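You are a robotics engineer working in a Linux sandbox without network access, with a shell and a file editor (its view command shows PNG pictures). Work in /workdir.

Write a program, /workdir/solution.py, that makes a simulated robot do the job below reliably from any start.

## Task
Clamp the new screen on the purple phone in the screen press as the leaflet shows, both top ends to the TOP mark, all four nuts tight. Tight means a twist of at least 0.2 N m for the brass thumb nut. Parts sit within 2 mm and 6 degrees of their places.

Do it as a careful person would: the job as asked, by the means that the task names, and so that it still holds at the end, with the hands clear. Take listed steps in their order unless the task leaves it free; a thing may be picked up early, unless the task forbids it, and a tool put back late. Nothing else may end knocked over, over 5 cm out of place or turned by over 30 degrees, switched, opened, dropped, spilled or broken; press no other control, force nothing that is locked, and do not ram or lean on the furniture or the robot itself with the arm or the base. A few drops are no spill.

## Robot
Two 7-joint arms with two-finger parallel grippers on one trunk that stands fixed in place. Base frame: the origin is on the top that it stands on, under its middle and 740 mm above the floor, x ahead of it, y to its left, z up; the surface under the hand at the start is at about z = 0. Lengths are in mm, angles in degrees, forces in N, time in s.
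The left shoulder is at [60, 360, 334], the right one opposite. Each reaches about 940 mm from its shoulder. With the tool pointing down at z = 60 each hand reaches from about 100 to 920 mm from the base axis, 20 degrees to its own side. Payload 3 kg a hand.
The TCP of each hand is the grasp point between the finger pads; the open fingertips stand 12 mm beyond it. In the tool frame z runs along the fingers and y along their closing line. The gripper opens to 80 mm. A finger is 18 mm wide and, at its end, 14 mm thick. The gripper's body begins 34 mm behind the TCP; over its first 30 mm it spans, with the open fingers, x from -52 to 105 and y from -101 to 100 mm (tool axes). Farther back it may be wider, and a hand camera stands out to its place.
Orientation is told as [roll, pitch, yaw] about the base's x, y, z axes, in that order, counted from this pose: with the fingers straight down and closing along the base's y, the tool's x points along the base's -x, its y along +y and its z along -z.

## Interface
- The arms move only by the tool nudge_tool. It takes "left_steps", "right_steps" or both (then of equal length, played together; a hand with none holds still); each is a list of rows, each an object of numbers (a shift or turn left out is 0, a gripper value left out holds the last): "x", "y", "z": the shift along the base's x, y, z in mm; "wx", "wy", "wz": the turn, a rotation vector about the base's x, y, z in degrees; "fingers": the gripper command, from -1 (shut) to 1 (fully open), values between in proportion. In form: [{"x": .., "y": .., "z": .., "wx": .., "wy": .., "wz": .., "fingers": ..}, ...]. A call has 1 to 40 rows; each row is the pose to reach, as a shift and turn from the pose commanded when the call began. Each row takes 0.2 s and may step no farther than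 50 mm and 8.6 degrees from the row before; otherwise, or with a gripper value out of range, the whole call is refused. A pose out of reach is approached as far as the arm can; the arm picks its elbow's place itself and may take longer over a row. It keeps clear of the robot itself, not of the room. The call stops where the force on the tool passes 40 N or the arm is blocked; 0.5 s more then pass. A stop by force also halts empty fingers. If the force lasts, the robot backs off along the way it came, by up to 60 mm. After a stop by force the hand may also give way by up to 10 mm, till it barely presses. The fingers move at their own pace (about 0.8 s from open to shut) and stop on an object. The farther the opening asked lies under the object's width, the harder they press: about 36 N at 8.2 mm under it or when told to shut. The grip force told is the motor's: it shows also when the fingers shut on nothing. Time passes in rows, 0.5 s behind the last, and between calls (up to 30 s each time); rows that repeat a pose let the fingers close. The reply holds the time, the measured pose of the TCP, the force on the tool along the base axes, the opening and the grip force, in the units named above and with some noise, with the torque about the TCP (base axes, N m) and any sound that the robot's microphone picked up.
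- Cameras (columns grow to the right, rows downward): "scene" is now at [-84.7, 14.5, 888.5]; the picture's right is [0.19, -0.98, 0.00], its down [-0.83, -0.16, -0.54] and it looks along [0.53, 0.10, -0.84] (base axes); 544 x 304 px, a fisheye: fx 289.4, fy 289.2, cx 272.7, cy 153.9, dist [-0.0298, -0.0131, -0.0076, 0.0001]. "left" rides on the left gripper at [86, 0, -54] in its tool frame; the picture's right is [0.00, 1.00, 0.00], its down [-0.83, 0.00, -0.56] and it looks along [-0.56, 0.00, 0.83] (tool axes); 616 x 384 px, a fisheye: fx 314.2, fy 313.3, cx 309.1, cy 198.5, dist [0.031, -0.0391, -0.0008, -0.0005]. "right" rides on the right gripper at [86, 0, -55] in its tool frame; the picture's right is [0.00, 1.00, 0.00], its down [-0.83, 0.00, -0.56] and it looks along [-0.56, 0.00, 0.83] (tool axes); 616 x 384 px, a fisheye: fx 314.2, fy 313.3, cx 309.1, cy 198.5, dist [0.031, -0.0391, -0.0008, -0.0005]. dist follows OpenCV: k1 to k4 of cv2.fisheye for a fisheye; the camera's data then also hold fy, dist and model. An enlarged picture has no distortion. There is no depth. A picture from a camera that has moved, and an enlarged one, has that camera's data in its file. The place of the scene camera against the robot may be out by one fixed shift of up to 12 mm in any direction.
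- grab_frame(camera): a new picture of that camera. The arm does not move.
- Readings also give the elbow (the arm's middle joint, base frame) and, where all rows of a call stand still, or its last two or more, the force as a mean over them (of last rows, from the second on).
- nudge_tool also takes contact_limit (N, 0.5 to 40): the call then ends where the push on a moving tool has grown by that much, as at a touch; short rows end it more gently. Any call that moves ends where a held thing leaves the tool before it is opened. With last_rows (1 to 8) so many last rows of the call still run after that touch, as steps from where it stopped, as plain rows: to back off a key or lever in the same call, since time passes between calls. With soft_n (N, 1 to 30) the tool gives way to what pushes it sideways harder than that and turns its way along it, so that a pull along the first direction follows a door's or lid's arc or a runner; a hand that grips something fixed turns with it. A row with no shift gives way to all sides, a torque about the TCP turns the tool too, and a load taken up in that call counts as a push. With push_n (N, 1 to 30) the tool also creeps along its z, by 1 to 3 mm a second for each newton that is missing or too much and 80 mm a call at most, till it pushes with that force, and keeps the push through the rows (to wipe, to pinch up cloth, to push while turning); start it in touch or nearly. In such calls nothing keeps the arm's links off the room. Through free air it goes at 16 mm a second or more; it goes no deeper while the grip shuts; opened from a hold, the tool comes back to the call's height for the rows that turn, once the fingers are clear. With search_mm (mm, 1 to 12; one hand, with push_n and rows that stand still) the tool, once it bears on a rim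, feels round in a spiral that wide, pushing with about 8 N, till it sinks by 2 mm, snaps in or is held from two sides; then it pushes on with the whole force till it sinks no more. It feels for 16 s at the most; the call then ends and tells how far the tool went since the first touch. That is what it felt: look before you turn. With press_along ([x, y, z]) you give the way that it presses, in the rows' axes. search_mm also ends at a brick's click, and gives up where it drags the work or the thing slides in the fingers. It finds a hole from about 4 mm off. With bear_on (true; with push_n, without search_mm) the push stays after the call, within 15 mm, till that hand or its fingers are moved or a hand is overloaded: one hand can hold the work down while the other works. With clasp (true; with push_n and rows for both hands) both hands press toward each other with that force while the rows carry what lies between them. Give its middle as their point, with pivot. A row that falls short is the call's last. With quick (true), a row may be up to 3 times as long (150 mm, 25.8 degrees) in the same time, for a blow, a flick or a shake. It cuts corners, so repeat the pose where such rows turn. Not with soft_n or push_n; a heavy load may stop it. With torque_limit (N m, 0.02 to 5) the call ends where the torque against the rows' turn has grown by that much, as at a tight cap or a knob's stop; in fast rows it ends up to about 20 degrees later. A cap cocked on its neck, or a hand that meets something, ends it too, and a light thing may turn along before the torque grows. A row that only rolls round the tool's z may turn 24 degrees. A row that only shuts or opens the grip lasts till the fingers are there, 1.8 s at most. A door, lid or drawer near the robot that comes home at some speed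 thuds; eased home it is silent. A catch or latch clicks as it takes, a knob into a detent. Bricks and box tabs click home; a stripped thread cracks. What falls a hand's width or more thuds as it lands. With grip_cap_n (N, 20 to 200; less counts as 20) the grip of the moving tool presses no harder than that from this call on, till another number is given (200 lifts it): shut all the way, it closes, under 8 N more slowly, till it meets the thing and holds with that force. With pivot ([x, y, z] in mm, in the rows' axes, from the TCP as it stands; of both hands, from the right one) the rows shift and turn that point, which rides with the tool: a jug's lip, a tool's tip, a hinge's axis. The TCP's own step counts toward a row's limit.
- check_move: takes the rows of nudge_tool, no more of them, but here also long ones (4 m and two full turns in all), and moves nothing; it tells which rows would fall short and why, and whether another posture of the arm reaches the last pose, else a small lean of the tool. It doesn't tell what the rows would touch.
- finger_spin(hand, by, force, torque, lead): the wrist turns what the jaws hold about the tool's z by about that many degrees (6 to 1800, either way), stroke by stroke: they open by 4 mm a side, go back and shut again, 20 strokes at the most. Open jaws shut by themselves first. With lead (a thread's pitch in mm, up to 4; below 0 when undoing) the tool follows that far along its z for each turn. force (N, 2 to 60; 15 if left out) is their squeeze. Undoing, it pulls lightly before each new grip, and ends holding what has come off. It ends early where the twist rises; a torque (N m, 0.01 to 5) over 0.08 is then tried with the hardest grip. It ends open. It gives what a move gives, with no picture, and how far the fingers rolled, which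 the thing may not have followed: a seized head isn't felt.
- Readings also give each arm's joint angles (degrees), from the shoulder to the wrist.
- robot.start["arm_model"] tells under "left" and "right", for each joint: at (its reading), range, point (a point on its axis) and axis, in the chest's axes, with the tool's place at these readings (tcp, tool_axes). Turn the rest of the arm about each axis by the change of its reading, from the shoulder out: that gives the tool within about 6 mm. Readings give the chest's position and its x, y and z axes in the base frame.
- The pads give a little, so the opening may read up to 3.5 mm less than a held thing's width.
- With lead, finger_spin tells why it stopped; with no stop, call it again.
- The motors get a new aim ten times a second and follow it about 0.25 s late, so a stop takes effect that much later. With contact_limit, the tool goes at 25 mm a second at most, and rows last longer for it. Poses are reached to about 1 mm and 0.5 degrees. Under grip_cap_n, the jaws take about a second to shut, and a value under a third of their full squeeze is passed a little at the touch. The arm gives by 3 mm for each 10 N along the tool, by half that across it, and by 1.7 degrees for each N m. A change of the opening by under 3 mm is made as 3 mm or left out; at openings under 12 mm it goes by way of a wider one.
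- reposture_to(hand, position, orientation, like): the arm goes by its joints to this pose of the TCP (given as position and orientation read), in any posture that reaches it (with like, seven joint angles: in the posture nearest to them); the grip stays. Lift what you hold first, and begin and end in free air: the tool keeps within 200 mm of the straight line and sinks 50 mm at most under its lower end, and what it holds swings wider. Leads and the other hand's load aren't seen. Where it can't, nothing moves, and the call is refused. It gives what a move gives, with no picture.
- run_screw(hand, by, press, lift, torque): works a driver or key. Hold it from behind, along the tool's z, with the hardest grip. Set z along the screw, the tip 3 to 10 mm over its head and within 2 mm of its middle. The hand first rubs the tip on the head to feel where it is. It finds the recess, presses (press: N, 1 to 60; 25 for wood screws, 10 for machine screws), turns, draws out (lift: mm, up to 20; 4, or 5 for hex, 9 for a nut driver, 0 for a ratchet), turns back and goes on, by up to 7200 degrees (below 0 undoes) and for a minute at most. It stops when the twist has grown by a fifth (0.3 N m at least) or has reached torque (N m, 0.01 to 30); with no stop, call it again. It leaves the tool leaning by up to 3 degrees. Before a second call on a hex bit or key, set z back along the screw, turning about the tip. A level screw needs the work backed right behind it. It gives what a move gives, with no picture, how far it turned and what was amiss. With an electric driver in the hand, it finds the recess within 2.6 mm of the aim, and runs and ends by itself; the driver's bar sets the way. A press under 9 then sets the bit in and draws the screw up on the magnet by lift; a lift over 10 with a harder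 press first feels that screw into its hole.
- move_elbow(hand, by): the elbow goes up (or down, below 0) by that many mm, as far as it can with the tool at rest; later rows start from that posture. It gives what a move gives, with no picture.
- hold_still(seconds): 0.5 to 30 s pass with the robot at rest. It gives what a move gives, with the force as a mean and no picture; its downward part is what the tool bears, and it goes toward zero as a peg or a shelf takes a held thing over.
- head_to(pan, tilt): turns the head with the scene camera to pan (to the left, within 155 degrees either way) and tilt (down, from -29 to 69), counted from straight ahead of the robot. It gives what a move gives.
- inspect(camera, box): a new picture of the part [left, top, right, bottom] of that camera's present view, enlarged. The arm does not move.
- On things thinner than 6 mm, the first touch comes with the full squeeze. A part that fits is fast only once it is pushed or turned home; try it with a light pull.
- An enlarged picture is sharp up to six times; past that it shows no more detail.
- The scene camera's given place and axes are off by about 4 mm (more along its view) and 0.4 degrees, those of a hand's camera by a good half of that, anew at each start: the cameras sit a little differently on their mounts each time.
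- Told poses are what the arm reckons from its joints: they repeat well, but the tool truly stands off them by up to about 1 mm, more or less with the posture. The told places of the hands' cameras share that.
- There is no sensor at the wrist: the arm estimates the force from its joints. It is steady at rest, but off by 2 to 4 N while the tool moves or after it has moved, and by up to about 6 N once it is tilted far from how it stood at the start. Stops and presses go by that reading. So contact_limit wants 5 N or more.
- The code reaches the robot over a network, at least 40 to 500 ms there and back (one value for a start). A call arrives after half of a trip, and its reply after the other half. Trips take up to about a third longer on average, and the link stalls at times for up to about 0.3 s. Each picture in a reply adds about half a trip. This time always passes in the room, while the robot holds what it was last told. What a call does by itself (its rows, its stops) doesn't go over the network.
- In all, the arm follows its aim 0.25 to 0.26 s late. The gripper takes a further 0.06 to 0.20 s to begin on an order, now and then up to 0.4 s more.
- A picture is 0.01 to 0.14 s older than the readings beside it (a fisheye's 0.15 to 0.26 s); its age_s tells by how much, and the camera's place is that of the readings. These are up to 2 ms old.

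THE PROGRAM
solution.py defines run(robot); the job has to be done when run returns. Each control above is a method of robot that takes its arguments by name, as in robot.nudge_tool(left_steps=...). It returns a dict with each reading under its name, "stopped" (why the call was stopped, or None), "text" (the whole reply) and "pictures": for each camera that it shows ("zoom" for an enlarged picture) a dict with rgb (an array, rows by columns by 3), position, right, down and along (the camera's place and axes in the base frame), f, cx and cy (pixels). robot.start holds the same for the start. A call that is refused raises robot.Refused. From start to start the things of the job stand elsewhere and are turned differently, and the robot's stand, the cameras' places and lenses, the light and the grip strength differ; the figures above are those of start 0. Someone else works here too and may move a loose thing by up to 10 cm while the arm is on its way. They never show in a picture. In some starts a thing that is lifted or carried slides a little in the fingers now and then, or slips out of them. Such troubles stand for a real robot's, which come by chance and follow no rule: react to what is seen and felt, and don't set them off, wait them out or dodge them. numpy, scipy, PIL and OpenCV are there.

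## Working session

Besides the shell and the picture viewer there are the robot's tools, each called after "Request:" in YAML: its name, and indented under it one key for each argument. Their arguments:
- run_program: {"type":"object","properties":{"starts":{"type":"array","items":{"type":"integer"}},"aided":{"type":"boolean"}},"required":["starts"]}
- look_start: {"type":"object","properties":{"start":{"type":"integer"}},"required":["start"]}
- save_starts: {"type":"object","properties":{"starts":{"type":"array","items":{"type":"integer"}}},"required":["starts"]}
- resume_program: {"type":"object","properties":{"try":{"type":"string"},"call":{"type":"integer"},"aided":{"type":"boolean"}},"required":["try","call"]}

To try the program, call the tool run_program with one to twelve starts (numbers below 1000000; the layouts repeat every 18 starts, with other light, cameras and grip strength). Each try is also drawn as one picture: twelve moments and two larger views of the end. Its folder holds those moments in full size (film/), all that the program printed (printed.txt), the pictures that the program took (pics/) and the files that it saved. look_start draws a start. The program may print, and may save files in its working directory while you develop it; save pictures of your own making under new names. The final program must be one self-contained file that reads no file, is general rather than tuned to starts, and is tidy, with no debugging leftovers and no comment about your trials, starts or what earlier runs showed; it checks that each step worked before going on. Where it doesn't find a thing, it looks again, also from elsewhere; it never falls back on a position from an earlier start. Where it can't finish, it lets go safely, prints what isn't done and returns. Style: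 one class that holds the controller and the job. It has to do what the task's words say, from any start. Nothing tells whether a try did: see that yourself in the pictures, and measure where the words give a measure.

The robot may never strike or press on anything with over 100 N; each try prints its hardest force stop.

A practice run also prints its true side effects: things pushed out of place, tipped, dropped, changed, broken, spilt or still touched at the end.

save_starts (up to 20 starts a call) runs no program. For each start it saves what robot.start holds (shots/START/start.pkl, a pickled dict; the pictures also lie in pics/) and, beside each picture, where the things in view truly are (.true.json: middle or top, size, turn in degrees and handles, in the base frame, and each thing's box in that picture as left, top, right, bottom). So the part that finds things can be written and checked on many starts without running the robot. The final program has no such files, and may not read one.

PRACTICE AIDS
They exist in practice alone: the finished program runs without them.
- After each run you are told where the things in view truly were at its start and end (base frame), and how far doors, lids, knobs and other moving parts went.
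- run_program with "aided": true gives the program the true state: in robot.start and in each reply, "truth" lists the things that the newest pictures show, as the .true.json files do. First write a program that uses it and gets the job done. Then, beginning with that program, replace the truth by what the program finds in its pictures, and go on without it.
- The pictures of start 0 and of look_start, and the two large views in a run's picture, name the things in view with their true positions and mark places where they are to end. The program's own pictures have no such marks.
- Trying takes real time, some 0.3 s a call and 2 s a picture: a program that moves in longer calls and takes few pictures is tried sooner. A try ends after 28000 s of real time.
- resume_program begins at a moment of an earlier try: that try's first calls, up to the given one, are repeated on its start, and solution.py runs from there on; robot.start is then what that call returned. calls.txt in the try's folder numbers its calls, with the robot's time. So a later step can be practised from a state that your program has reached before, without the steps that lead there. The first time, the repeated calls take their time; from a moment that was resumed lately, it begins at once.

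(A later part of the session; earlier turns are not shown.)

```bash
cd /workdir && cat geo.py; cat summ2.py; cat devtail.py; ls runs | tail -12
```

```text
"""Clamps a new screen on the phone in the screen press, in the order of the leaflet.

Lengths are in mm and angles in degrees. A pose is a 4x4 matrix. A solid is a prism with rounded
corners: (pose, half sizes, corner radius). A part's own frame lies at its middle, x along its length
(toward its top end) and z up. The press's frame lies on the middle of its bed, x toward the TOP mark.
"""
import contextlib
import functools
import heapq
import itertools
from types import SimpleNamespace

import cv2
import numpy as np
from scipy.optimize import least_squares, linprog
from scipy.spatial.transform import Rotation

# ---------------------------------------------------------------------------------------- dimensions

# Length, width, height and corner radius.
SIZE = {'phone': (132, 64, 8, 9), 'screen': (132, 64, 2, 9), 'pad': (116, 50, 10, 4), 'bar': (128, 22, 10, 0),
        'sleeve': (14, 14, 22, 7), 'washer': (20, 20, 3, 10), 'nut': (26, 26, 15, 13), 'squeezed pad': (116, 48, 10, 4)}
BORE = {'sleeve': 3.5, 'washer': 3.3, 'nut': 3.3, 'bar': 3.5}
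# The middle and the half sizes of the phone's battery, board and chip, and of the screen's label.
MARKINGS = {'phone': [((-11.7, 0), 35, 25), ((43, 0), 14, 25), ((43, -9), 8, 11)], 'screen': [((48, 0), 7, 15)]}
ROUND = ('sleeve', 'washer', 'nut')
NUT_HEAD, NUT_HUB, THREAD_RUN, PITCH, TORQUE = 10, 6.5, 6.3, 1, 0.3
MAT_TOP, BED_TOP, PLATE_TOP, GUIDE_TOP, STUD_TOP = 3, 16.5, -1.5, 12, 43
STUDS = ((38, -52), (-38, 52), (-38, -52), (38, 52))
PEGS, PEG_TOP = [(x, 130) for x in (-90, -30, 30, 90)] + [(x, 115) for x in (150, 202, 254, 306)], 12
# The ribs on which the flat parts are laid out: their places along the part, and their half sizes.
RIBS, RIB_TOP = {'phone': ((-39.5, 39.5), 3.5, 24), 'screen': ((-39.5, 39.5), 3.5, 24), 'washer': ((0,), 4.5, 12.5)}, 10
LEAFLET_WIDTH, LEAFLET_SLOPE = 420, 57

# ------------------------------------------------------------------------------------------ geometry

UP = np.array([0., 0., 1.])


def shift(x=0., y=0., z=0.):
    pose = np.eye(4)
    pose[:3, 3] = x, y, z
    return pose


def turn(x=0., y=0., z=0.):
    """The pose of a rotation vector."""
    pose = np.eye(4)
    pose[:3, :3] = cv2.Rodrigues(np.radians([float(x), float(y), float(z)]))[0]
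    return pose


def pose_of(place, axes):
    pose = shift(*place)
    pose[:3, :3] = Rotation.from_matrix(np.transpose(axes)).as_matrix()
    return pose


def inverse(pose):
    result = np.eye(4)
    result[:3, :3] = pose[:3, :3].T
    result[:3, 3] = -pose[:3, 3] @ pose[:3, :3]
    return result


def apply(pose, points):
    return np.asarray(points, float) @ pose[:3, :3].T + pose[:3, 3]


def place_of(pose):
    return pose[:3, 3].copy()


def moved(pose, by=(0, 0, 0), rotation=(0, 0, 0)):
    """The pose shifted, and turned about its own origin, along the axes of the outer frame."""
    result = turn(*rotation) @ pose
    result[:3, 3] = pose[:3, 3] + by
    return result


def rotation_between(start, end):
    return Rotation.from_matrix(end[:3, :3] @ start[:3, :3].T).as_rotvec(degrees=True)


def unit(vectors):
    vectors = np.asarray(vectors, float)
    return vectors / np.maximum(np.linalg.norm(vectors, axis=-1, keepdims=True), 1e-9)


def angle(a, b):
    return float(np.degrees(np.arccos(np.clip(unit(a) @ unit(b), -1, 1))))


def heading(vector):
    return float(np.degrees(np.arctan2(vector[1], vector[0])))


def wrap(degrees):
    return (degrees + 180) % 360 - 180


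def box(xs, ys, zs, radius=0, pose=np.eye(4)):
    """The solid that spans three ranges in the frame of pose."""
    ranges = np.array([xs, ys, zs], float)
    return pose @ shift(*ranges.mean(1)), np.abs(ranges[:, 1] - ranges[:, 0]) / 2, radius


def part_solid(kind, pose):
    return pose, np.array(SIZE[kind][:3]) / 2, SIZE[kind][3]


def distance(solid, points):
    """Signed distance of points from a solid."""
    pose, half, radius = solid
    over = np.abs((points - pose[:3, 3]) @ pose[:3, :3]) - half
    x, y, z = over[..., 0] + radius, over[..., 1] + radius, over[..., 2]
    side = np.hypot(np.maximum(x, 0), np.maximum(y, 0)) + np.minimum(np.maximum(x, y), 0) - radius
    return np.hypot(np.maximum(side, 0), np.maximum(z, 0)) + np.minimum(np.maximum(side, z), 0)


def extent(solid):
    """The half sizes of the upright box round a solid."""
    return np.abs(solid[0][:3, :3]) @ solid[1]


def top_of(solid):
    return solid[0][2, 3] + extent(solid)[2]


def hidden(points, eye, solids):
    """Which points a solid hides from the eye."""
    sight = points[:, None] + unit(eye - points)[:, None] * np.r_[2:30:1.5, 30:130:3][:, None]
    low, high = sight.min((0, 1), initial=np.inf), sight.max((0, 1), initial=-np.inf)
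    result = np.zeros(len(points), bool)
    for solid in solids:
        if (np.abs(place_of(solid[0]) - np.clip(place_of(solid[0]), low, high)) < extent(solid)).all():
            result |= (distance(solid, sight) < 0).any(1)
    return result


def height_span(kind, pose):
    """The lowest and the highest z of a part."""
    half, along = np.array(SIZE[kind][:3]) / 2, np.abs(pose[2, :3])
    reach = half[0] * np.hypot(*along[:2]) + half[2] * along[2] if kind in ROUND else half @ along
    return pose[2, 3] - reach, pose[2, 3] + reach


def grid(xs, ys, zs, radius):
    return np.array(list(itertools.product(xs, ys, zs, [radius])), float)


def part_balls(kind, pose):
    length, width, height, _ = SIZE[kind]
    radius = min(height / 2, 5)
    balls = grid(*[np.linspace(radius - s / 2, s / 2 - radius, int(s / 8) + 2) for s in (length, width, height)], radius)
    return np.c_[apply(pose, balls[:, :3]), balls[:, 3]]


def clearance(poses, balls, solids):
    """The least gap between the balls, at any of the poses, and the solids."""
    points = np.concatenate([apply(pose, balls[:, :3]) for pose in poses])
    radii, gap = np.tile(balls[:, 3], len(poses)), 15.
    for solid in solids:
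        near = (np.abs(points - place_of(solid[0])) < extent(solid) + 40).all(1)
        if near.any():
            gap = min(gap, (distance(solid, points[near]) - radii[near]).min())
    return gap


def settled(kind, pose, solids):
    """A flat part as it would lie on the solids that are under it."""
    half = np.array(SIZE[kind][:3]) / 2
    spots = apply(pose, list(itertools.product(*[np.linspace(1 - s, s - 1, int(s)) for s in half[:2]], [0])))
    spots = spots[distance(part_solid(kind, pose), spots) < -0.9]
    heights = np.zeros(len(spots))
    for solid in solids:
        under = (distance(solid, spots * (1, 1, 0) + UP * solid[0][2, 3]) < 0) & (spots[:, 2] + 8 > top_of(solid))
        heights = np.maximum(heights, under * top_of(solid))
    height, *slope = linprog((1, 0, 0), -np.c_[np.ones(len(spots)), spots[:, :2] - pose[:2, 3]], -heights, bounds=(None, None)).x
    normal = unit(UP - np.r_[slope, 0])
    return moved(pose, UP * (height + half[2] / normal[2] - pose[2, 3]), np.degrees(np.cross(pose[:3, 2], normal)))


def press_solids(pose):
    solids = [box((-95, 95), (-67.5, 67.5), (-BED_TOP, PLATE_TOP), 5, pose)]
    for x, y in STUDS:
        i, j = np.sign(x), np.sign(y)
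        solids += [box((x - 3, x + 3), (y - 3, y + 3), (0, STUD_TOP), 3, pose),
                   box((66.3 * i, 71.3 * i), (20.5 * j, 37.3 * j), (0, GUIDE_TOP), 0, pose),
                   box((54.5 * i, 71.3 * i), (32.3 * j, 37.3 * j), (0, GUIDE_TOP), 0, pose)]
    return solids


def mat_solid(press):
    return box((-335, 335), (-100, 178), (-BED_TOP, MAT_TOP - BED_TOP), 5, press)


def peg_solids(press):
    return [box((x - 3, x + 3), (y - 3, y + 3), (-BED_TOP, PEG_TOP - BED_TOP), 3, press) for x, y in PEGS]


def leaflet_solid(pose):
    return box((-4, 8), (-LEAFLET_WIDTH / 2, LEAFLET_WIDTH / 2), (0, 315), 0, pose @ turn(y=90 - LEAFLET_SLOPE))


def levelled(pose):
    return shift(*pose[:3, 3]) @ turn(z=heading(pose[:3, 0]))


# The foot and the bracket of the post that carries the head, and the feet of the arms; then what stands on them.
ROBOT_FEET = [box((-52, 52), (-52, 52), (0, 55), 52), box((-95, 78), (-33, 33), (75, 125)),
              *[box((-95, 150), (y - 110, y + 110), (0, 50), 50) for y in (-360, 360)]]
POST = box((-95, 35), (-38, 38), (0, 700))
ROBOT_UPRIGHTS = [POST, *[box((-20, 140), (y - 80, y + 80), (0, 420), 80) for y in (-360, 360)]]
import sys,glob,re
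for d in sorted(glob.glob('runs/%s_start*'%sys.argv[1]),key=lambda d:int(d.split('start')[1])):
    if len(sys.argv)>2 and d.split('start')[1] not in sys.argv[2:]: continue
    L=open(d+'/log.txt').read().split('\n'); out=[]
    for i,l in enumerate(L):
        if 'test drop' in l or 'TESTDROP' in l or 'is clamped' in l: continue
        if l.startswith('=====') and 'recover' not in l and 'lambda' not in l: step=re.sub(r"array|[\[\]\(\)' ]|install|\.",'',l[7:].split('call')[0]); new=True
        k=None
        if l.startswith('PRINT') and 'calls' not in l or 'Error' in l: k=re.sub(r'was stopped in row \d+ | hand\)|the |-ish|ish ','',l[6:100].replace('; the commanded pose','|').split('|')[0])
        if l.startswith('LANDED'):
            _,kind,n,w,rest=l.split(' ',4); T,F=map(eval,rest.split(' | '))
            T=[t for t in T if not(abs(abs(t[0][0])-38)<2 and abs(abs(t[0][1])-52)<2) and (t[1] or abs(t[0][0])<100 and abs(t[0][1])<72)]
            k='LAND %s/%s %s'%(n,w,' '.join('%s t%d'%(str([int(v) for v in t[0]]).replace(' ',''),t[1]) for t in T))
        if l.startswith('PLAN True') and 'staging' in l: k='stage'+l.split()[4][0]
        if k:
            out.append(('\n  '+step+': ' if new else '')+'L%d %s'%(i+1,k)); new=False
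    print(d.split('/')[1],'; '.join(out))
import sys, time as _t, pickle as _pk, traceback as _tb
np.set_printoptions(suppress=True,precision=2,linewidth=200)
_print=print
def print(*a,**k):
    if 'file' not in k:
        _print('PRINT',*a,file=_LOG,flush=True)
        if not str(a[0]).startswith(('Not','The','calls')): return
    _print(*[str(x)[:70] for x in a] if 'file' not in k else a,**k)
_LOG=open('log.txt','w')
def log(*a): print(*a,file=_LOG,flush=True)
def desc(p): return '%s yaw %.1f tilt %.1f'%(place_of(p),heading(p[:3,0]),angle(p[:3,2],UP))
def tdesc(p): y,l=yaw_and_lean(p); return '%s yaw %.1f lean %s'%(place_of(p),y,l[:2])
def err(a,b): return 'd%s r%s'%(place_of(a)-place_of(b),rotation_between(b,a))
_N={'calls':0,'pics':0}
C=ScreenClamping
def wrapm(name,before=None,after=None):
    f=getattr(C,name)
    def g(self,*a,**k):
        if before: before(self,*a,**k)
        t=_t.process_time()
        r=f(self,*a,**k)
        if after: after(self,r,_t.process_time()-t,*a,**k)
        return r
    setattr(C,name,g)
_P={}
def _watch(s):
    for t in s.reading.get('truth',[]):
        if 'press base' in t['name'] or 'phone body' in t['name'] and t['centre'][2]==21:
            c=np.array(t['centre'][:2])
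            if np.abs(c-_P.setdefault('c',c)).max()>1.5: log('PRINT-ish PRESS MOVED',_P['c'],c); _P['c']=c
def _call(self,r,dt,control,**k):
    _N['calls']+=1; h=self.hand
    if control in('inspect','grab_frame'):
        _N['pics']+=1; _watch(self); log('   #%d %s %s'%(_N['calls'],control,k)); return
    if h and h+'_position' in r:
        o={a:b for a,b in k.items() if 'steps' not in a and control in('nudge_tool',)}
        log('   #%d t%.0f %s %s %s p%s o%s F%s w%.1f g%.0f el%s q7=%.0f q4=%.0f q3=%.0f%s'%(_N['calls'],r['time'],control,h[0],o or '',r[h+'_position'],r[h+'_orientation'],r[h+'_ft_force'],r[h+'_grip_width'],r[h+'_grasp_force'],[round(v) for v in r[h+'_elbow']],r[h+'_joint angles'][6],r[h+'_joint angles'][3],r[h+'_joint angles'][2],' STOP '+r['stopped'].replace('the force on the tool','F')[:90] if r['stopped'] else ''))
        extra=[l for l in r['text'].split('\n') if not l.startswith(('time','left_','right_','chest','head pan'))]
        extra=[l for l in extra if "joints allow" not in l and not l.startswith(('stops so far','stopped in row'))]
        if extra: log('      TEXT',extra)
wrapm('call',after=_call)
def _reach(self,r,dt,poses):
    _N['calls']+=1
    if not r: log('   #%d out of reach'%_N['calls'],tdesc(poses[-1]),self.robot_text)
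_cm=None
def _truth(self,kind,place):
    T=[t for t in self.reading.get('truth',[]) if {'phone':'body'}.get(kind,kind) in t['name'].split()[-1]]
    if not T: return ''
    t=min(T,key=lambda t:np.linalg.norm(np.array(t['centre'])-place)); return ' TRUE %s yaw %s tilt %s'%(t['centre'],t['yaw'],t['tilt'])
wrapm('in_reach',after=_reach)
wrapm('calibrate',after=lambda s,r,dt,h:log('CAL',h,err(s.mount_error[h],np.eye(4)),desc(s.press_seen_by[h]),'%.1fs'%dt))
wrapm('take_stock',after=lambda s,r,dt,*a:log('STOCK %.1fs'%dt,*['\n     %s %s %.2f'%(p.kind,desc(p.pose),p.score)+_truth(s,p.kind,place_of(p.pose)) for p in r]))
wrapm('feasible',after=lambda s,ok,dt,r:log('PLAN',ok,r.part.kind,'direct' if r.direct else 'staging',r.hand,'cost %.2f pick %s put %s'%(r.cost,tdesc(r.part.pose@r.grasp),tdesc(r.target@r.grasp))))
_G={}
wrapm('sight_in_hand',before=lambda s,c:_G.update(g=s.grasp),after=lambda s,r,dt,c:log('INHAND',s.held.kind,err(DOWN@inverse(s.grasp),DOWN@inverse(_G['g'])),'now',desc(DOWN@inverse(s.grasp))))
wrapm('sight_press',after=lambda s,r,dt,c,*a:log('PRESS',err(r,s.press_seen_by[s.hand])))
wrapm('feel_down',after=lambda s,r,dt,g,*a,**k:log('FELT',err(s.tool(),g)))
_fit=fit
def fit(cams,kind,pose,reach,spread,occ=()):
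    r=_fit(cams,kind,pose,reach,spread,occ)
    import sys
    who=sys._getframe(1).f_code.co_name
    if who not in('locate','sight_seat','<genexpr>'): log('  fit',who,kind,'%.2f'%r[1],err(r[0],pose))
    return r
def _save(self,tag):
    st={k:v for k,v in vars(self).items() if k not in('robot','reading')}
    st['lens']={n:SimpleNamespace(**{**vars(c),'image':np.zeros(c.image.shape[:2]+(0,))}) for n,c in self.lens.items()}
    for p in st['parts']: p.camera=None
    _pk.dump(st,open('state_%d.pkl'%_N['calls'],'wb')); log('=====',tag,'call',_N['calls'])
wrapm('persist',before=lambda s,a,*r:_save(s,'%s %s'%('g' if a.__name__=='fill' else a.__name__,[y for x in r for y in ([k for k,q in STEPS if q is x][0],x[:2,3])])))
wrapm('recover',before=lambda s:_save(s,'recover'))
wrapm('sight_seat',after=lambda s,r,dt,k,*a:log('SEAT',k,None if r is None else err(r,np.eye(4))))
wrapm('note',after=lambda s,r,dt,k,p,sc,c:sys._getframe(2).f_code.co_name=='comb' and log('DROPPED',k,desc(p),sc,_truth(s,k,place_of(p))))
class _Robot:
    def __init__(s,r): s._r=r; s.start=r.start; s.Refused=r.Refused
    def __getattr__(s,n):
        f=getattr(s._r,n)
        if n!='check_move': return f
        def g(**k):
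            r=f(**k); C.robot_text=r['text'][:250]; return r
        return g
wrapm('drag_out',before=lambda s,p:log('PRINT-ish DRAG',p.kind,desc(p.pose)),after=lambda s,r,dt,p:log('DRAGGED',desc(p.pose),'%.1fs'%dt))
wrapm('comb',after=lambda s,r,dt,*a:log('COMB %.1fs'%dt))
RESUME=None
SKIP=0
_agenda=C.agenda
C.agenda=lambda s:_agenda(s)[SKIP:]
def job(j): j.run()
def run(robot):
    robot=_Robot(robot); t0=_t.time()
    try:
        if RESUME:
            j=C.__new__(C); vars(j).update(_pk.loads(RESUME)); j.robot,j.reading=robot,dict(robot.start)
        else: j=C(robot)
        job(j)
    except Exception:
        log(_tb.format_exc()); _print(_tb.format_exc()[-150:])
    print('calls',_N,'cpu %.0f real %.0f'%(_t.process_time(),_t.time()-t0))
028_start16
028_start3
028_start5
028_start9
029_start0
029_start1
029_start12
029_start15
029_start17
029_start4
029_start6
029_start9
```

```bash
cd /workdir && python summ2.py 029 9 | cut -c1-1500
```

```text
029_start9 
  screen,0,0: L97 a move (right: held thing left tool; L112 LAND 1/1 [0,-6,12] t4; L128 DRAG screen [306.63 -65.59  27.64] yaw -89.4 tilt 4.0; L140 DRAG screen [295.42 -65.3   28.17] yaw -89.9 tilt 4.8; L152 DRAG screen [309.44 -65.57  27.57] yaw -90.0 tilt 3.7; 
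  bar,38,0: L383 right elbow has no room; L394 right elbow has no room; L405 right elbow has no room; L416 right elbow has no room; 
  washer,38,-52: L548 LAND 4/4 ; 
  washer,-38,-52: L664 LAND 2/2 ; 
  nut,38,-52: L771 LAND 4/4 [63,-89,-2] t90; L789 nut has moved; L805 nut is not where it was; L881 LAND 4/4 [33,16,38] t0 [63,-89,-2] t90; 
  nut,-38,52: L943 nut is not where it was; L953 stagel; L1018 LAND 2/3 [63,-89,-2] t90; L1041 a move (left: held thing left tool; L1065 LAND 3/3 [63,-89,-2] t90; L1096 LAND 3/3 [63,-89,-2] t90; L1115 nut is not where it was; L1128 nut is not where it was; 
  nut,-38,-52: L1184 stagel; L1237 nut is not seen to sit in its place; L1262 nut is not where it was; L1293 stager; L1308 there is no free way for right hand; L1326 stager; L1339 there is no free way for right hand; L1359 stager; L1397 stager; L1437 a washer is not to be seen on its stud; 
  nut,38,52: L1508 DRAG nut [370.71 -54.39  28.  ] yaw -92.8 tilt 90.0; L1521 DRAG nut [375.53 -60.06  28.  ] yaw 85.9 tilt 90.0; L1543 nut is not where it was; L1555 nut is not where it was; L1565 stagel; L1617 a washer is not to be seen on its stud; L1647  _N["calls"]>CAP: raise TimeoutError('cap'); L1649 tError: cap
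```

```bash
cd /workdir && sed -n '765,810p;925,960p' runs/029_start9/log.txt | cut -c1-230
```

```text
   #531 inspect {'camera': 'left', 'box': [120, 0, 504, 384]}
  fit in_order nut 0.78 d[-0.57 -0.09 -1.25] r[ 0.01 -0.23 -0.57]
  fit in_order nut 0.89 d[-0.72 -0.02 -1.54] r[ 0.01 -0.11 -0.27]
STOCK 1.3s 
     nut [ 223.53 -128.8    16.  ] yaw 178.4 tilt 90.0 0.98 TRUE [224.0, -128.0, 15.0] yaw 87.0 tilt 90
COMB 0.0s
LANDED nut 4 4 [([53.0, 123.0, -6.0], 0), ([63.0, -89.0, -2.0], 90), ([344.0, 193.0, -8.0], 0)] | [([345.0, 196.0, -9.0], 0, 0.59), ([53.0, 123.0, -6.0], 0, 0.67), ([325.0, -88.0, -6.0], 0, 0.9), ([63.0, -90.0, -0.0], 90, 0.98)]
   #533 t802 nudge_tool l  p[260.9, -103.3, 142.5] o[0.0, 0.1, -105.0] F[1.4, -1.5, 1.4] w79.8 g0 el[116, 231, 629] q7=-38 q4=136 q3=-0
   #534 inspect {'camera': 'left', 'box': [119, 0, 503, 384]}
  fit sight_press press 0.89 d[ 0.02 -0.11  0.28] r[ 0.02 -0.    0.05]
PRESS d[ 0.02 -0.11  0.28] r[ 0.02 -0.    0.05]
   #535 inspect {'camera': 'left', 'box': [214, 92, 407, 284]}
SEAT nut None
   #537 t806 nudge_tool l  p[436.0, -117.4, 105.3] o[0.1, -0.2, -59.7] F[1.5, -1.2, 1.3] w79.8 g0 el[179, 168, 570] q7=-13 q4=115 q3=-10
   #538 inspect {'camera': 'left', 'box': [201, 66, 421, 286]}
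  fit in_order nut 0.60 d[ 0.13 -0.18 -0.36] r[-0.6   0.43 -0.04]
  fit in_order nut 0.89 d[ 0.11 -0.29 -0.47] r[-0.58  0.56  0.02]
STOCK 0.1s 
     nut [ 435.39 -118.59   10.5 ] yaw -130.5 tilt 0.0 1.00 TRUE [436.0, -118.0, 11.0] yaw 133.0 tilt 0
PLAN True nut direct left cost 0.32 pick [ 435.39 -118.59   18.3 ] yaw -145.5 lean [-0.  0.] put [ 260.92 -103.31   65.3 ] yaw -164.7 lean [-0.  0.]
   #542 t810 nudge_tool l  p[435.4, -118.6, 49.3] o[0.1, 0.0, -145.4] F[2.5, -0.4, 0.7] w33.3 g0 el[231, 175, 542] q7=-89 q4=113 q3=7
   #543 inspect {'camera': 'left', 'box': [223, 158, 401, 336]}
  fit sight_again nut 0.16 d[-0.4   0.61 -0.91] r[-0. -0. -0.]
  fit sight_again nut 0.05 d[ 0.17  0.01 -0.  ] r[-0. -0. -0.]
PRINT the nut has moved
===== recover call 543
   #545 t814 nudge_tool l  p[435.9, -118.6, 124.8] o[0.1, 0.0, -145.4] F[1.6, -1.5, -2.6] w33.3 g0 el[205, 200, 579] q7=-90 q4=115 q3=7
   #548 t820 nudge_tool l  p[435.4, -118.3, 106.2] o[0.0, 0.1, 7.6] F[0.8, -2.1, 2.3] w80.0 g0 el[160, 154, 567] q7=49 q4=114 q3=-20
   #549 t822 nudge_tool l  p[435.3, -118.3, 105.3] o[0.0, 0.1, 14.9] F[1.0, -0.2, 0.7] w80.0 g0 el[158, 152, 566] q7=56 q4=114 q3=-21
   #550 inspect {'camera': 'left', 'box': [201, 67, 421, 287]}
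  fit in_order nut 0.60 d[-0.03 -0.03  0.11] r[-0.02  0.28  0.04]
  fit in_order nut 0.88 d[-0.  0.  0.] r[ 0.02  0.02 -0.07]
STOCK 0.3s 
     nut [417.85 -93.83  10.5 ] yaw -34.6 tilt 0.0 0.98 TRUE [419.0, -93.0, 11.0] yaw 142.0 tilt 0
   #552 t824 nudge_tool l  p[435.5, -118.8, 200.8] o[0.0, 0.1, 14.9] F[2.6, -1.1, -1.1] w80.0 g0 el[139, 191, 602] q7=59 q4=113 q3=-26
   #553 inspect {'camera': 'left', 'box': [128, 0, 493, 364]}
  fit in_order nut 0.68 d[ 0.32  0.19 -1.6 ] r[ 1.57 -3.3   0.02]
  fit in_order nut 0.89 d[ 0.22  0.2  -0.94] r[0.17 0.04 0.05]
STOCK 1.0s 
     nut [417.7  -93.83  10.5 ] yaw -81.4 tilt 0.0 0.98 TRUE [419.0, -93.0, 11.0] yaw 142.0 tilt 0
PRINT the nut is not where it was
===== recover call 553
   #555 t827 nudge_tool l  p[435.1, -118.7, 205.4] o[0.0, 0.1, 14.9] F[2.2, -1.8, -1.3] w80.0 g0 el[138, 193, 604] q7=59 q4=113 q3=-26
   #558 t831 nudge_tool l  p[417.4, -94.1, 105.5] o[0.0, -0.1, -59.8] F[2.5, -2.0, 1.4] w80.0 g0 el[168, 181, 585] q7=-14 q4=121 q3=-11
   #559 inspect {'camera': 'left', 'box': [202, 66, 422, 286]}
  fit in_order nut 0.60 d[ 0.03 -0.03 -0.12] r[-0.1  -0.21 -0.21]
   #609 t954 reposture_to l  p[260.9, -102.2, 96.4] o[0.0, 0.3, 151.6] F[2.0, -0.9, -0.3] w39.4 g0 el[157, 215, 610] q7=-133 q4=136 q3=17
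   #610 t956 reposture_to l  p[261.1, -102.1, 97.2] o[0.0, 0.3, 151.6] F[1.1, -1.6, -0.1] w39.4 g0 el[132, 204, 612] q7=-140 q4=137 q3=2
   #612 t957 nudge_tool l  p[260.4, -102.9, 142.5] o[-0.1, 0.3, 150.2] F[1.7, -1.1, -1.2] w79.2 g0 el[119, 233, 629] q7=-142 q4=137 q3=4
   #613 inspect {'camera': 'left', 'box': [120, 0, 504, 384]}
  fit sight_press press 0.86 d[-0.5  -0.09 -0.04] r[-0.03  0.08  0.04]
PRESS d[-0.5  -0.09 -0.04] r[-0.03  0.08  0.04]
   #614 inspect {'camera': 'left', 'box': [218, 90, 411, 283]}
SEAT nut d[0.15 0.09 5.8 ] r[ 0.46 -0.38 -0.01]
===== g ['nut', array([-38.,  52.])] call 614
   #616 t962 nudge_tool l  p[333.4, -53.0, 123.9] o[0.1, -0.1, 150.1] F[0.4, -1.2, 1.3] w79.2 g0 el[143, 238, 626] q7=-153 q4=138 q3=2
   #617 inspect {'camera': 'left', 'box': [201, 65, 422, 286]}
STOCK 1.3s
   #619 t966 nudge_tool l  p[333.7, -52.4, 219.4] o[0.1, -0.1, 150.1] F[2.8, -1.1, -0.5] w79.2 g0 el[107, 290, 650] q7=-154 q4=136 q3=3
   #620 inspect {'camera': 'left', 'box': [128, 0, 494, 365]}
  fit in_order nut 0.54 d[0.97 0.06 0.68] r[-0.1  -2.24 -1.63]
  fit in_order nut 0.64 d[0.63 0.2  0.37] r[-0.08 -1.28 -1.16]
STOCK 1.7s 
     nut [ 223.77 -128.51   16.  ] yaw 176.7 tilt 90.0 0.86 TRUE [224.0, -128.0, 15.0] yaw 87.0 tilt 90
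PRINT the nut is not where it was
===== recover call 620
   #622 t969 nudge_tool l  p[333.9, -52.8, 224.2] o[0.1, -0.1, 150.1] F[2.5, -0.9, -1.6] w79.2 g0 el[105, 292, 650] q7=-154 q4=136 q3=3
   #625 t978 nudge_tool l  p[253.4, -353.6, 105.9] o[-19.0, -2.1, -52.5] F[2.9, 0.1, 0.8] w79.2 g0 el[133, 84, 492] q7=-2 q4=85 q3=-6
   #626 t979 nudge_tool l  p[249.6, -368.6, 99.8] o[-20.0, -0.2, -45.1] F[0.6, -0.6, 0.3] w79.2 g0 el[132, 76, 479] q7=6 q4=82 q3=-6
   #627 inspect {'camera': 'left', 'box': [202, 65, 422, 286]}
  fit in_order nut 0.60 d[-0.02  0.1   0.15] r[-0.07  0.21 -0.08]
  fit in_order nut 0.86 d[-0.    0.01  0.01] r[ 0.03 -0.02 -0.06]
STOCK 0.1s 
     nut [ 226.93 -390.3    10.5 ] yaw 175.5 tilt 0.0 0.96 TRUE [224.0, -128.0, 15.0] yaw 87.0 tilt 90
PLAN True nut staging left cost 6.66 pick [ 226.93 -390.3    20.21] yaw -139.5 lean [-9.74 11.4 ] put [ 358.41 -214.88   20.21] yaw -135.0 lean [-10.61  10.61]
   #631 t986 nudge_tool l  p[260.3, -326.4, 73.6] o[-4.3, -14.8, -123.4] F[2.3, 1.0, 2.3] w32.5 g0 el[152, 90, 492] q7=-69 q4=90 q3=1
   #632 t988 nudge_tool l  p[232.4, -385.7, 48.4] o[-0.2, -15.0, -139.5] F[2.6, -0.4, -0.3] w32.5 g0 el[149, 61, 431] q7=-76 q4=73 q3=4
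   #633 inspect {'camera': 'left', 'box': [222, 152, 403, 333]}
  fit sight_again nut 0.88 d[-0.36  0.52  0.52] r[ 0. -0.  0.]
  fit sight_again nut 0.91 d[0.01 0.01 0.  ] r[-0. -0. -0.]
   #634 t992 nudge_tool l {'contact_limit': 8} p[226.6, -390.2, 20.6] o[-0.2, -15.0, -139.5] F[2.2, -0.5, 2.4] w32.5 g0 el[149, 55, 409] q7=-76 q4=70 q3=4
FELT d[-0.06 -0.08  0.39] r[ 0.15  0.13 -0.07]
```

```bash
cd /workdir && sed -n '1225,1400p' runs/029_start9/log.txt | cut -c1-200 | grep -v "^  fit\|^PRESS"
```

```text
   #812 t1355 nudge_tool r  p[263.7, -24.7, 81.4] o[0.1, -48.0, -150.1] F[0.8, -1.0, -1.5] w23.5 g28 el[238, -230, 575] q7=-161 q4=125 q3=24
   #813 t1357 nudge_tool r {'contact_limit': 8} p[263.6, -25.0, 69.8] o[0.1, -48.0, -150.1] F[0.7, 0.6, 0.5] w23.5 g28 el[243, -226, 569] q7=-161 q4=125 q3=23
FELT d[0.15 0.46 0.33] r[-0.14 -0.03 -0.01]
   #814 t1358 nudge_tool r  p[263.5, -25.1, 69.9] o[0.1, -48.0, -150.1] F[0.6, -0.1, -0.4] w33.6 g0 el[241, -224, 570] q7=-161 q4=125 q3=22
   #815 t1360 nudge_tool r  p[279.8, -15.7, 94.6] o[0.1, -48.0, -150.1] F[-0.2, 1.0, -1.8] w33.6 g0 el[237, -228, 575] q7=-161 q4=122 q3=22
   #817 t1363 nudge_tool r  p[260.4, -27.3, 143.5] o[-0.1, 0.3, -149.7] F[1.4, 0.9, -2.8] w79.8 g0 el[73, -305, 656] q7=-156 q4=158 q3=29
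   #818 inspect {'camera': 'right', 'box': [117, 0, 501, 384]}
   #819 inspect {'camera': 'right', 'box': [214, 88, 406, 279]}
SEAT nut None
PRINT the nut is not seen to sit in its place
===== recover call 819
   #821 t1365 nudge_tool r  p[260.4, -27.2, 147.8] o[-0.1, 0.3, -149.7] F[1.6, 0.0, -2.1] w79.8 g0 el[69, -308, 656] q7=-156 q4=158 q3=29
   #824 t1370 nudge_tool r  p[260.7, -27.8, 144.0] o[-0.1, -0.4, 54.6] F[0.7, -0.1, -0.2] w79.8 g0 el[62, -300, 655] q7=-3 q4=158 q3=44
   #825 t1371 reposture_to r  p[260.3, -26.7, 144.5] o[-0.1, -0.4, 55.0] F[-0.5, -1.8, -0.2] w79.8 g0 el[70, -305, 656] q7=-1 q4=158 q3=31
   #826 t1373 reposture_to r  p[260.4, -26.8, 144.4] o[-0.1, -0.4, 54.9] F[0.8, -0.9, 0.3] w79.8 g0 el[83, -313, 656] q7=3 q4=159 q3=8
   #827 t1376 nudge_tool r  p[260.2, -27.7, 142.2] o[0.0, 0.0, -15.1] F[0.2, -0.7, -1.4] w79.8 g0 el[82, -309, 656] q7=72 q4=158 q3=14
   #828 inspect {'camera': 'right', 'box': [118, 0, 502, 384]}
   #829 inspect {'camera': 'right', 'box': [213, 88, 407, 282]}
SEAT nut None
   #831 t1382 nudge_tool r  p[260.6, -27.1, 154.9] o[0.1, -0.2, 140.0] F[0.6, -1.1, -1.0] w79.8 g0 el[80, -323, 658] q7=-82 q4=158 q3=4
   #832 t1385 nudge_tool r  p[260.5, -26.4, 162.6] o[-0.1, 0.0, -135.0] F[0.7, -0.1, -0.9] w79.8 g0 el[81, -331, 659] q7=-166 q4=158 q3=-4
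   #833 inspect {'camera': 'right', 'box': [200, 65, 420, 284]}
STOCK 1.6s 
     nut [227.49 -37.21  10.5 ] yaw 121.9 tilt 180.0 0.87 TRUE [228.0, -37.0, 11.0] yaw -19.0 tilt 180
   #835 t1388 nudge_tool r  p[261.0, -26.9, 257.3] o[-0.1, 0.0, -135.0] F[1.4, 0.0, -0.7] w79.8 g0 el[52, -403, 658] q7=-164 q4=153 q3=-7
   #836 inspect {'camera': 'right', 'box': [127, 0, 491, 364]}
STOCK 1.2s 
     nut [229.42 -36.07  10.5 ] yaw 102.5 tilt 0.0 0.90 TRUE [228.0, -37.0, 11.0] yaw -19.0 tilt 180
PRINT the nut is not where it was
===== recover call 836
   #838 t1391 nudge_tool r  p[260.8, -27.0, 262.6] o[-0.1, 0.0, -135.0] F[0.3, -0.5, -0.2] w79.8 g0 el[51, -405, 657] q7=-164 q4=153 q3=-7
   #841 t1399 nudge_tool r  p[237.3, -33.3, 146.2] o[0.3, 0.0, 69.4] F[1.4, -0.8, 1.2] w79.8 g0 el[63, -320, 658] q7=-13 q4=161 q3=19
   #842 t1402 nudge_tool r  p[229.3, -35.5, 105.1] o[0.0, 0.1, 15.2] F[1.3, 0.3, -0.3] w79.8 g0 el[95, -289, 651] q7=46 q4=162 q3=25
   #843 inspect {'camera': 'right', 'box': [198, 65, 418, 285]}
STOCK 0.1s 
     nut [227.81 -37.05  10.5 ] yaw 78.4 tilt 180.0 0.92 TRUE [228.0, -37.0, 11.0] yaw -19.0 tilt 180
   #845 t1409 nudge_tool r  p[460.0, -360.1, 270.1] o[0.2, -0.1, -0.1] F[0.8, -0.3, -0.6] w79.8 g0 el[23, -381, 658] q7=4 q4=151 q3=-10
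   #846 t1412 nudge_tool r  p[369.7, -360.4, 659.7] o[0.2, -0.1, -0.1] F[0.2, 1.0, -1.2] w79.8 g0 el[-41, -386, 643] q7=4 q4=100 q3=-6
   #847 t1415 nudge_tool l  p[459.9, 360.2, 270.3] o[0.0, -0.1, -0.1] F[0.5, -1.8, 2.2] w33.6 g0 el[24, 384, 658] q7=4 q4=151 q3=-11
   #849 t1420 nudge_tool l  p[304.2, -38.2, 130.9] o[0.2, 0.1, -71.6] F[3.8, -2.5, 0.8] w80.0 g0 el[145, 267, 635] q7=-7 q4=144 q3=28
   #850 t1423 nudge_tool l  p[228.0, -37.5, 105.6] o[-0.1, 0.2, -135.1] F[2.3, -1.7, 0.5] w80.0 g0 el[138, 261, 635] q7=-58 q4=150 q3=34
   #851 inspect {'camera': 'left', 'box': [201, 66, 421, 286]}
STOCK 0.2s 
     nut [227.03 -37.7   10.5 ] yaw 97.9 tilt 180.0 0.92 TRUE [228.0, -37.0, 11.0] yaw -19.0 tilt 180
   #853 t1431 nudge_tool l  p[451.8, 313.2, 256.4] o[0.0, -0.1, -15.6] F[1.5, -3.0, 0.0] w80.0 g0 el[23, 336, 658] q7=-14 q4=152 q3=14
   #854 t1433 nudge_tool l  p[459.7, 360.3, 269.4] o[0.0, -0.1, 0.1] F[2.3, -2.7, 0.9] w80.0 g0 el[24, 335, 658] q7=-4 q4=151 q3=12
   #855 t1436 nudge_tool l  p[370.2, 364.7, 630.3] o[0.0, -0.2, 0.0] F[1.7, 0.1, 0.1] w80.0 g0 el[-55, 327, 638] q7=-6 q4=108 q3=6
   #856 t1438 nudge_tool r  p[459.5, -359.8, 270.2] o[0.2, -0.1, -0.1] F[0.4, -0.3, -0.3] w79.8 g0 el[23, -381, 658] q7=4 q4=151 q3=-10
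   #858 t1444 nudge_tool r  p[299.1, -137.5, 157.2] o[-0.1, 0.4, 155.5] F[0.5, -1.2, -0.4] w79.8 g0 el[63, -393, 659] q7=-105 q4=169 q3=-15
   #859 t1446 nudge_tool r  p[227.6, -37.5, 105.5] o[-0.1, -0.1, -135.1] F[0.9, -0.5, -0.7] w79.8 g0 el[97, -293, 651] q7=-162 q4=163 q3=-15
   #860 inspect {'camera': 'right', 'box': [199, 66, 418, 285]}
STOCK 0.2s 
     nut [227.18 -37.12  10.5 ] yaw 125.2 tilt 180.0 0.90 TRUE [228.0, -37.0, 11.0] yaw -19.0 tilt 180
PLAN True nut staging right cost 9.40 pick [223.77 -37.44  18.98] yaw 5.2 lean [  2.01 -21.91] put [ 364.73 -218.53   23.  ] yaw -30.0 lean [26.5 45.9]
   #864 t1455 nudge_tool r  p[214.3, -38.0, 70.7] o[-14.2, -6.8, 69.0] F[1.1, 0.8, 1.0] w32.5 g0 el[96, -243, 637] q7=56 q4=160 q3=-37
   #865 t1457 reposture_to r  p[213.7, -38.8, 70.6] o[-13.9, -7.1, 68.7] F[0.1, 0.1, 1.3] w32.5 g0 el[79, -235, 635] q7=51 q4=162 q3=-51
   #866 t1460 nudge_tool r  p[212.7, -38.6, 47.7] o[-0.2, -22.2, 5.3] F[0.6, 0.4, 1.5] w32.5 g0 el[-14, -178, 595] q7=107 q4=164 q3=-63
   #867 inspect {'camera': 'right', 'box': [221, 154, 398, 331]}
   #868 t1464 nudge_tool r {'contact_limit': 8} p[223.5, -36.5, 18.6] o[0.3, -21.7, 5.1] F[1.8, 0.0, 1.4] w32.5 g0 el[-10, -141, 566] q7=98 q4=162 q3=-51
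FELT d[-0.19  0.67 -0.38] r[ 0.25  0.32 -0.03]
   #869 t1465 nudge_tool r {'grip_cap_n': 200} p[223.2, -37.2, 18.6] o[0.3, -21.8, 5.1] F[1.1, 0.0, 2.1] w23.5 g28 el[-11, -141, 566] q7=98 q4=162 q3=-51
   #870 t1467 nudge_tool r  p[223.2, -37.4, 58.3] o[0.3, -21.8, 5.1] F[1.9, 0.4, -0.2] w23.5 g28 el[-8, -188, 603] q7=94 q4=165 q3=-63
   #871 out of reach [ 364.31 -218.28   37.37] yaw -30.3 lean [26.85 45.93] every row is in reach
   #872 out of reach [ 364.31 -218.28   37.37] yaw -30.3 lean [26.85 45.93] every row is in reach
   #873 out of reach [ 364.31 -218.28   37.37] yaw -30.3 lean [26.85 45.93] every row is in reach
   #874 out of reach [ 364.31 -218.28   37.37] yaw -30.3 lean [26.85 45.93] every row is in reach
PRINT there is no free way for the right hand
===== recover call 874
   #875 out of reach [223.2 -37.4 125. ] yaw 5.2 lean [  2.24 -21.69] right hand would fall short: row 8, 9 (row 8: joint 1 at its end (1 is at the shoulder); short by 9.0 mm and 0.0 degrees; another 
   #876 out of reach [204.73 -39.31 104.72] yaw 5.2 lean [  2.24 -21.69] right hand would fall short: row 7 (row 7: joint 1 at its end (1 is at the shoulder); short by 5.0 mm and 0.0 degrees; another 
   #878 t1470 nudge_tool r  p[253.5, -37.2, 109.1] o[0.3, -21.8, 5.1] F[0.3, 0.1, -1.8] w23.5 g29 el[10, -244, 635] q7=86 q4=166 q3=-90
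   #879 out of reach [ 460. -360.  270.] yaw -0.0 lean [ 0. -0.] every row is in reach
   #880 out of reach [ 460. -360.  270.] yaw -0.0 lean [ 0. -0.] every row is in reach
   #883 t1474 nudge_tool r  p[223.5, -37.4, 33.0] o[0.3, -21.8, 5.1] F[1.1, 0.8, 1.2] w23.5 g28 el[-9, -157, 580] q7=94 q4=164 q3=-54
   #884 t1477 nudge_tool r {'contact_limit': 6} p[223.0, -37.1, 18.7] o[0.3, -21.8, 5.1] F[2.1, 1.8, 1.2] w23.5 g28 el[-10, -141, 566] q7=96 q4=162 q3=-50 STOP stopped in row 11 (right hand): F change
FELT d[-0.2  0.1  1.1] r[ 0. -0. -0.]
   #885 t1478 nudge_tool r  p[223.0, -37.1, 18.7] o[0.3, -21.8, 5.1] F[2.0, 1.9, 1.4] w33.6 g0 el[-10, -141, 566] q7=96 q4=162 q3=-50
   #886 t1481 nudge_tool r  p[214.0, -38.1, 94.9] o[0.3, -21.8, 5.1] F[2.7, -0.9, -0.9] w33.6 g0 el[-16, -241, 629] q7=88 q4=168 q3=-84
   #888 t1486 nudge_tool r  p[226.9, -36.5, 105.7] o[0.1, -0.3, -14.9] F[0.7, -0.8, -1.6] w80.0 g0 el[66, -277, 650] q7=67 q4=162 q3=-98
   #889 inspect {'camera': 'right', 'box': [198, 64, 418, 284]}
STOCK 0.1s 
     nut [227.69 -36.92  10.5 ] yaw 61.8 tilt 180.0 0.91 TRUE [228.0, -37.0, 11.0] yaw -18.0 tilt 180
PLAN True nut staging right cost 9.58 pick [224.27 -37.02  18.98] yaw 1.8 lean [  0.68 -21.99] put [428.43  91.77  23.  ] yaw 120.0 lean [-45.9 -26.5]
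   #893 t1492 nudge_tool r  p[213.4, -37.6, 46.8] o[-0.4, -21.9, 1.7] F[0.8, 0.6, 1.4] w33.1 g0 el[-27, -180, 592] q7=75 q4=165 q3=-52
   #894 inspect {'camera': 'right', 'box': [222, 156, 399, 333]}
   #895 t1496 nudge_tool r {'contact_limit': 8} p[224.3, -36.0, 19.4] o[-0.3, -21.9, 1.7] F[1.1, 0.2, 2.5] w33.1 g0 el[-10, -146, 570] q7=76 q4=162 q3=-42
FELT d[0.08 0.78 0.42] r[-0.28  0.09 -0.18]
   #896 t1497 nudge_tool r {'grip_cap_n': 200} p[224.2, -36.0, 19.6] o[-0.3, -21.9, 1.7] F[1.3, -0.2, 1.7] w23.5 g28 el[-10, -146, 570] q7=76 q4=162 q3=-42
   #897 t1499 nudge_tool r  p[224.0, -36.2, 58.9] o[-0.3, -21.9, 1.7] F[1.2, 0.1, -1.7] w23.5 g27 el[-24, -189, 599] q7=72 q4=165 q3=-57
   #898 out of reach [427.45  91.9   37.16] yaw 120.1 lean [-45.8  -26.88] every row is in reach
   #899 out of reach [427.45  91.9   37.16] yaw 120.1 lean [-45.8  -26.88] every row is in reach
   #900 out of reach [427.45  91.9   37.16] yaw 120.1 lean [-45.8  -26.88] every row is in reach
   #901 out of reach [427.45  91.9   37.16] yaw 120.1 lean [-45.8  -26.88] every row is in reach
PRINT there is no free way for the right hand
===== recover call 901
   #902 out of reach [224.  -36.2 125. ] yaw 1.6 lean [  0.34 -21.9 ] right hand would fall short: row 7, 8, 9 (row 7: joint 1 at its end (1 is at the shoulder); short by 5.0 mm and 0.0 degrees; anoth
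   #903 out of reach [205.35 -36.49 105.29] yaw 1.6 lean [  0.34 -21.9 ] right hand would fall short: row 7 (row 7: joint 1 at its end (1 is at the shoulder); short by 6.0 mm and 0.0 degrees; another 
   #905 t1502 nudge_tool r  p[253.6, -36.4, 108.7] o[-0.3, -21.9, 1.7] F[0.3, 0.4, -0.7] w23.5 g28 el[-27, -233, 622] q7=65 q4=166 q3=-82
   #906 out of reach [ 460. -360.  270.] yaw -0.0 lean [ 0. -0.] every row is in reach
   #907 out of reach [ 460. -360.  270.] yaw -0.0 lean [ 0. -0.] every row is in reach
   #910 t1506 nudge_tool r  p[223.9, -36.5, 33.9] o[0.0, -21.8, 1.8] F[0.9, 0.5, 1.2] w23.5 g28 el[-13, -160, 582] q7=73 q4=164 q3=-46
   #911 t1509 nudge_tool r {'contact_limit': 6} p[224.5, -35.9, 19.3] o[0.0, -21.8, 1.8] F[1.6, -0.9, 3.3] w23.5 g29 el[-8, -145, 570] q7=75 q4=162 q3=-41 STOP stopped in row 11 (right hand): F change
FELT d[0.3 0.1 0.7] r[0.28 0.11 0.21]
   #912 t1510 nudge_tool r  p[224.5, -35.9, 19.3] o[0.0, -21.8, 1.8] F[2.1, -0.3, 1.7] w33.3 g0 el[-8, -145, 570] q7=75 q4=162 q3=-41
   #913 t1513 nudge_tool r  p[215.2, -36.2, 95.1] o[0.0, -21.8, 1.8] F[0.3, 0.9, -0.3] w33.3 g0 el[-46, -235, 617] q7=68 q4=167 q3=-77
   #914 out of reach [227.93 -36.52 105.19] yaw 45.0 lean [ 0. -0.] every row is in reach
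   #915 out of reach [227.93 -36.52 105.19] yaw 45.0 lean [ 0. -0.] every row is in reach
   #917 t1520 nudge_tool r  p[228.3, -36.4, 105.2] o[0.2, -0.2, 45.3] F[0.0, 0.2, -0.6] w80.0 g0 el[109, -298, 651] q7=22 q4=163 q3=-72
   #918 inspect {'camera': 'right', 'box': [199, 64, 419, 284]}
STOCK 0.2s 
     nut [228.3  -35.99  10.5 ] yaw 119.1 tilt 180.0 0.97 TRUE [228.0, -36.0, 11.0] yaw -20.0 tilt 180
PLAN True nut staging right cost 9.61 pick [224.87 -35.94  18.98] yaw -0.9 lean [ -0.35 -22.  ] put [183.47  72.97  20.  ] yaw 30.0 lean [-26.5  45.9]
   #921 t1525 reposture_to r  p[228.4, -36.0, 105.5] o[0.2, -0.2, 45.2] F[0.7, 1.3, -1.4] w80.0 g0 el[105, -295, 651] q7=20 q4=163 q3=-62
   #922 t1526 reposture_to r  p[228.4, -36.0, 105.5] o[0.2, -0.2, 45.2] F[0.5, 0.7, -1.4] w80.0 g0 el[102, -294, 651] q7=19 q4=163 q3=-50
   #923 t1528 reposture_to r  p[228.4, -36.0, 105.4] o[0.2, -0.2, 45.2] F[0.5, 1.0, -0.8] w80.0 g0 el[98, -292, 651] q7=18 q4=163 q3=-25
   #924 t1530 reposture_to r  p[228.4, -36.0, 105.5] o[0.2, -0.2, 45.2] F[0.8, 1.0, -0.6] w80.0 g0 el[98, -292, 651] q7=18 q4=163 q3=-25
   #926 t1531 reposture_to r  p[228.4, -36.0, 105.5] o[0.2, -0.2, 45.2] F[0.8, 1.0, -0.7] w80.0 g0 el[98, -292, 651] q7=18 q4=163 q3=-25
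   #927 t1533 nudge_tool r  p[212.3, -36.2, 63.2] o[-2.0, -18.7, 5.9] F[0.1, 0.1, 0.1] w33.3 g0 el[58, -218, 628] q7=118 q4=160 q3=-55
   #928 t1534 reposture_to r  p[212.3, -36.6, 63.0] o[-2.1, -18.5, 6.0] F[0.3, 0.6, 0.6] w33.3 g0 el[33, -211, 623] q7=105 q4=163 q3=-62
   #929 t1536 reposture_to r  p[212.2, -36.2, 63.4] o[-2.2, -18.4, 6.1] F[1.2, 0.6, 0.5] w33.3 g0 el[11, -207, 619] q7=89 q4=165 q3=-63
   #930 t1537 reposture_to r  p[212.2, -36.1, 63.5] o[-2.1, -18.5, 6.1] F[0.8, -0.3, 0.4] w33.3 g0 el[-3, -205, 615] q7=77 q4=166 q3=-61
   #931 t1538 reposture_to r  p[212.1, -36.3, 63.5] o[-2.1, -18.5, 6.1] F[0.4, 0.5, -0.1] w33.3 g0 el[-17, -202, 610] q7=62 q4=165 q3=-58
   #932 t1540 reposture_to r  p[212.3, -35.9, 64.0] o[-2.1, -18.5, 6.0] F[1.3, 0.9, 0.6] w33.3 g0 el[-33, -199, 603] q7=48 q4=164 q3=-55
   #933 t1541 nudge_tool r  p[213.3, -35.8, 47.0] o[0.2, -22.1, -0.8] F[1.0, 1.1, 1.6] w33.3 g0 el[-45, -176, 583] q7=55 q4=162 q3=-47
   #934 inspect {'camera': 'right', 'box': [220, 156, 397, 333]}
   #935 t1545 nudge_tool r {'contact_limit': 8} p[223.9, -36.1, 19.2] o[0.2, -22.1, -0.8] F[0.6, 0.6, 1.5] w33.3 g0 el[-16, -143, 566] q7=55 q4=160 q3=-34
FELT d[-0.39 -0.33  0.22] r[ 0.18 -0.1   0.18]
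   #936 t1546 nudge_tool r {'grip_cap_n': 200} p[224.0, -36.0, 19.3] o[0.2, -22.1, -1.3] F[1.5, 0.0, 1.4] w23.5 g28 el[-17, -143, 566] q7=56 q4=160 q3=-34
   #937 t1549 nudge_tool r  p[224.0, -36.0, 59.2] o[0.2, -22.1, -1.3] F[0.9, 0.1, -1.1] w23.5 g28 el[-46, -185, 588] q7=54 q4=163 q3=-52
   #938 out of reach [183.8   72.89  34.36] yaw 29.6 lean [-26.4   45.84] right hand would fall short: row 2, 3 (row 2: joint 1 at its end (1 is at the shoulder); short by 24.0 mm and 0.0 degrees; ano
   #940 t1552 nudge_tool r  p[184.6, 72.7, 97.3] o[-0.2, 53.3, 29.9] F[-0.5, -0.2, 0.3] w23.5 g28 el[78, -103, 535] q7=6 q4=111 q3=-37
   #941 t1554 reposture_to r  p[183.8, 72.8, 97.2] o[-0.7, 52.8, 29.2] F[-0.1, -0.6, -1.6] w23.5 g28 el[126, -127, 554] q7=13 q4=113 q3=-18
   #942 t1555 reposture_to r  p[184.0, 72.8, 97.3] o[-0.7, 52.8, 29.2] F[0.5, -0.1, -1.0] w23.5 g28 el[157, -143, 558] q7=17 q4=113 q3=-5
   #943 t1557 nudge_tool r  p[183.1, 72.5, 34.4] o[-0.7, 52.8, 29.2] F[-0.3, -0.5, -0.8] w23.5 g28 el[169, -117, 523] q7=15 q4=111 q3=-4
   #944 t1560 nudge_tool r {'contact_limit': 6} p[184.1, 73.2, 20.7] o[-0.7, 52.9, 29.3] F[0.4, -0.2, 0.6] w23.5 g28 el[172, -111, 514] q7=14 q4=110 q3=-4 STOP stopped in row 11 (right hand): F change
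FELT d[0.3  0.31 1.34] r[-0.15 -0.08  0.12]
   #945 t1561 nudge_tool r  p[184.1, 73.2, 20.6] o[-0.7, 52.9, 29.3] F[0.1, -0.3, 0.2] w33.3 g0 el[172, -111, 514] q7=14 q4=110 q3=-4
   #946 t1564 nudge_tool r  p[201.4, 83.0, 95.0] o[-0.7, 52.8, 29.3] F[-0.1, -1.2, -1.5] w33.3 g0 el[168, -138, 548] q7=17 q4=109 q3=-4
   #948 t1570 nudge_tool r  p[183.3, 72.8, 106.3] o[6.1, -10.6, 179.5] F[1.2, -0.6, -1.6] w79.8 g0 el[123, -228, 626] q7=-115 q4=141 q3=16
   #949 t1573 nudge_tool r  p[177.8, 69.9, 109.4] o[-0.1, -0.1, -134.9] F[1.8, 0.4, -1.7] w79.8 g0 el[108, -241, 634] q7=-146 q4=148 q3=16
   #950 inspect {'camera': 'right', 'box': [199, 66, 419, 285]}
STOCK 0.2s 
     nut [180.77  71.15  13.  ] yaw -149.6 tilt 90.0 1.00 TRUE [181.0, 71.0, 12.0] yaw -60.0 tilt 90
PLAN True nut staging right cost 10.58 pick [180.86  71.2   16.  ] yaw -149.5 lean [-1.02  1.72] put [431.66 160.39  19.  ] yaw 30.0 lean [ 1.   -1.73]
   #954 t1577 nudge_tool r  p[182.3, 71.7, 49.5] o[0.1, -1.9, -149.3] F[0.5, 0.4, 0.5] w32.5 g0 el[136, -193, 604] q7=-131 q4=145 q3=12
   #955 inspect {'camera': 'right', 'box': [218, 160, 398, 339]}
```

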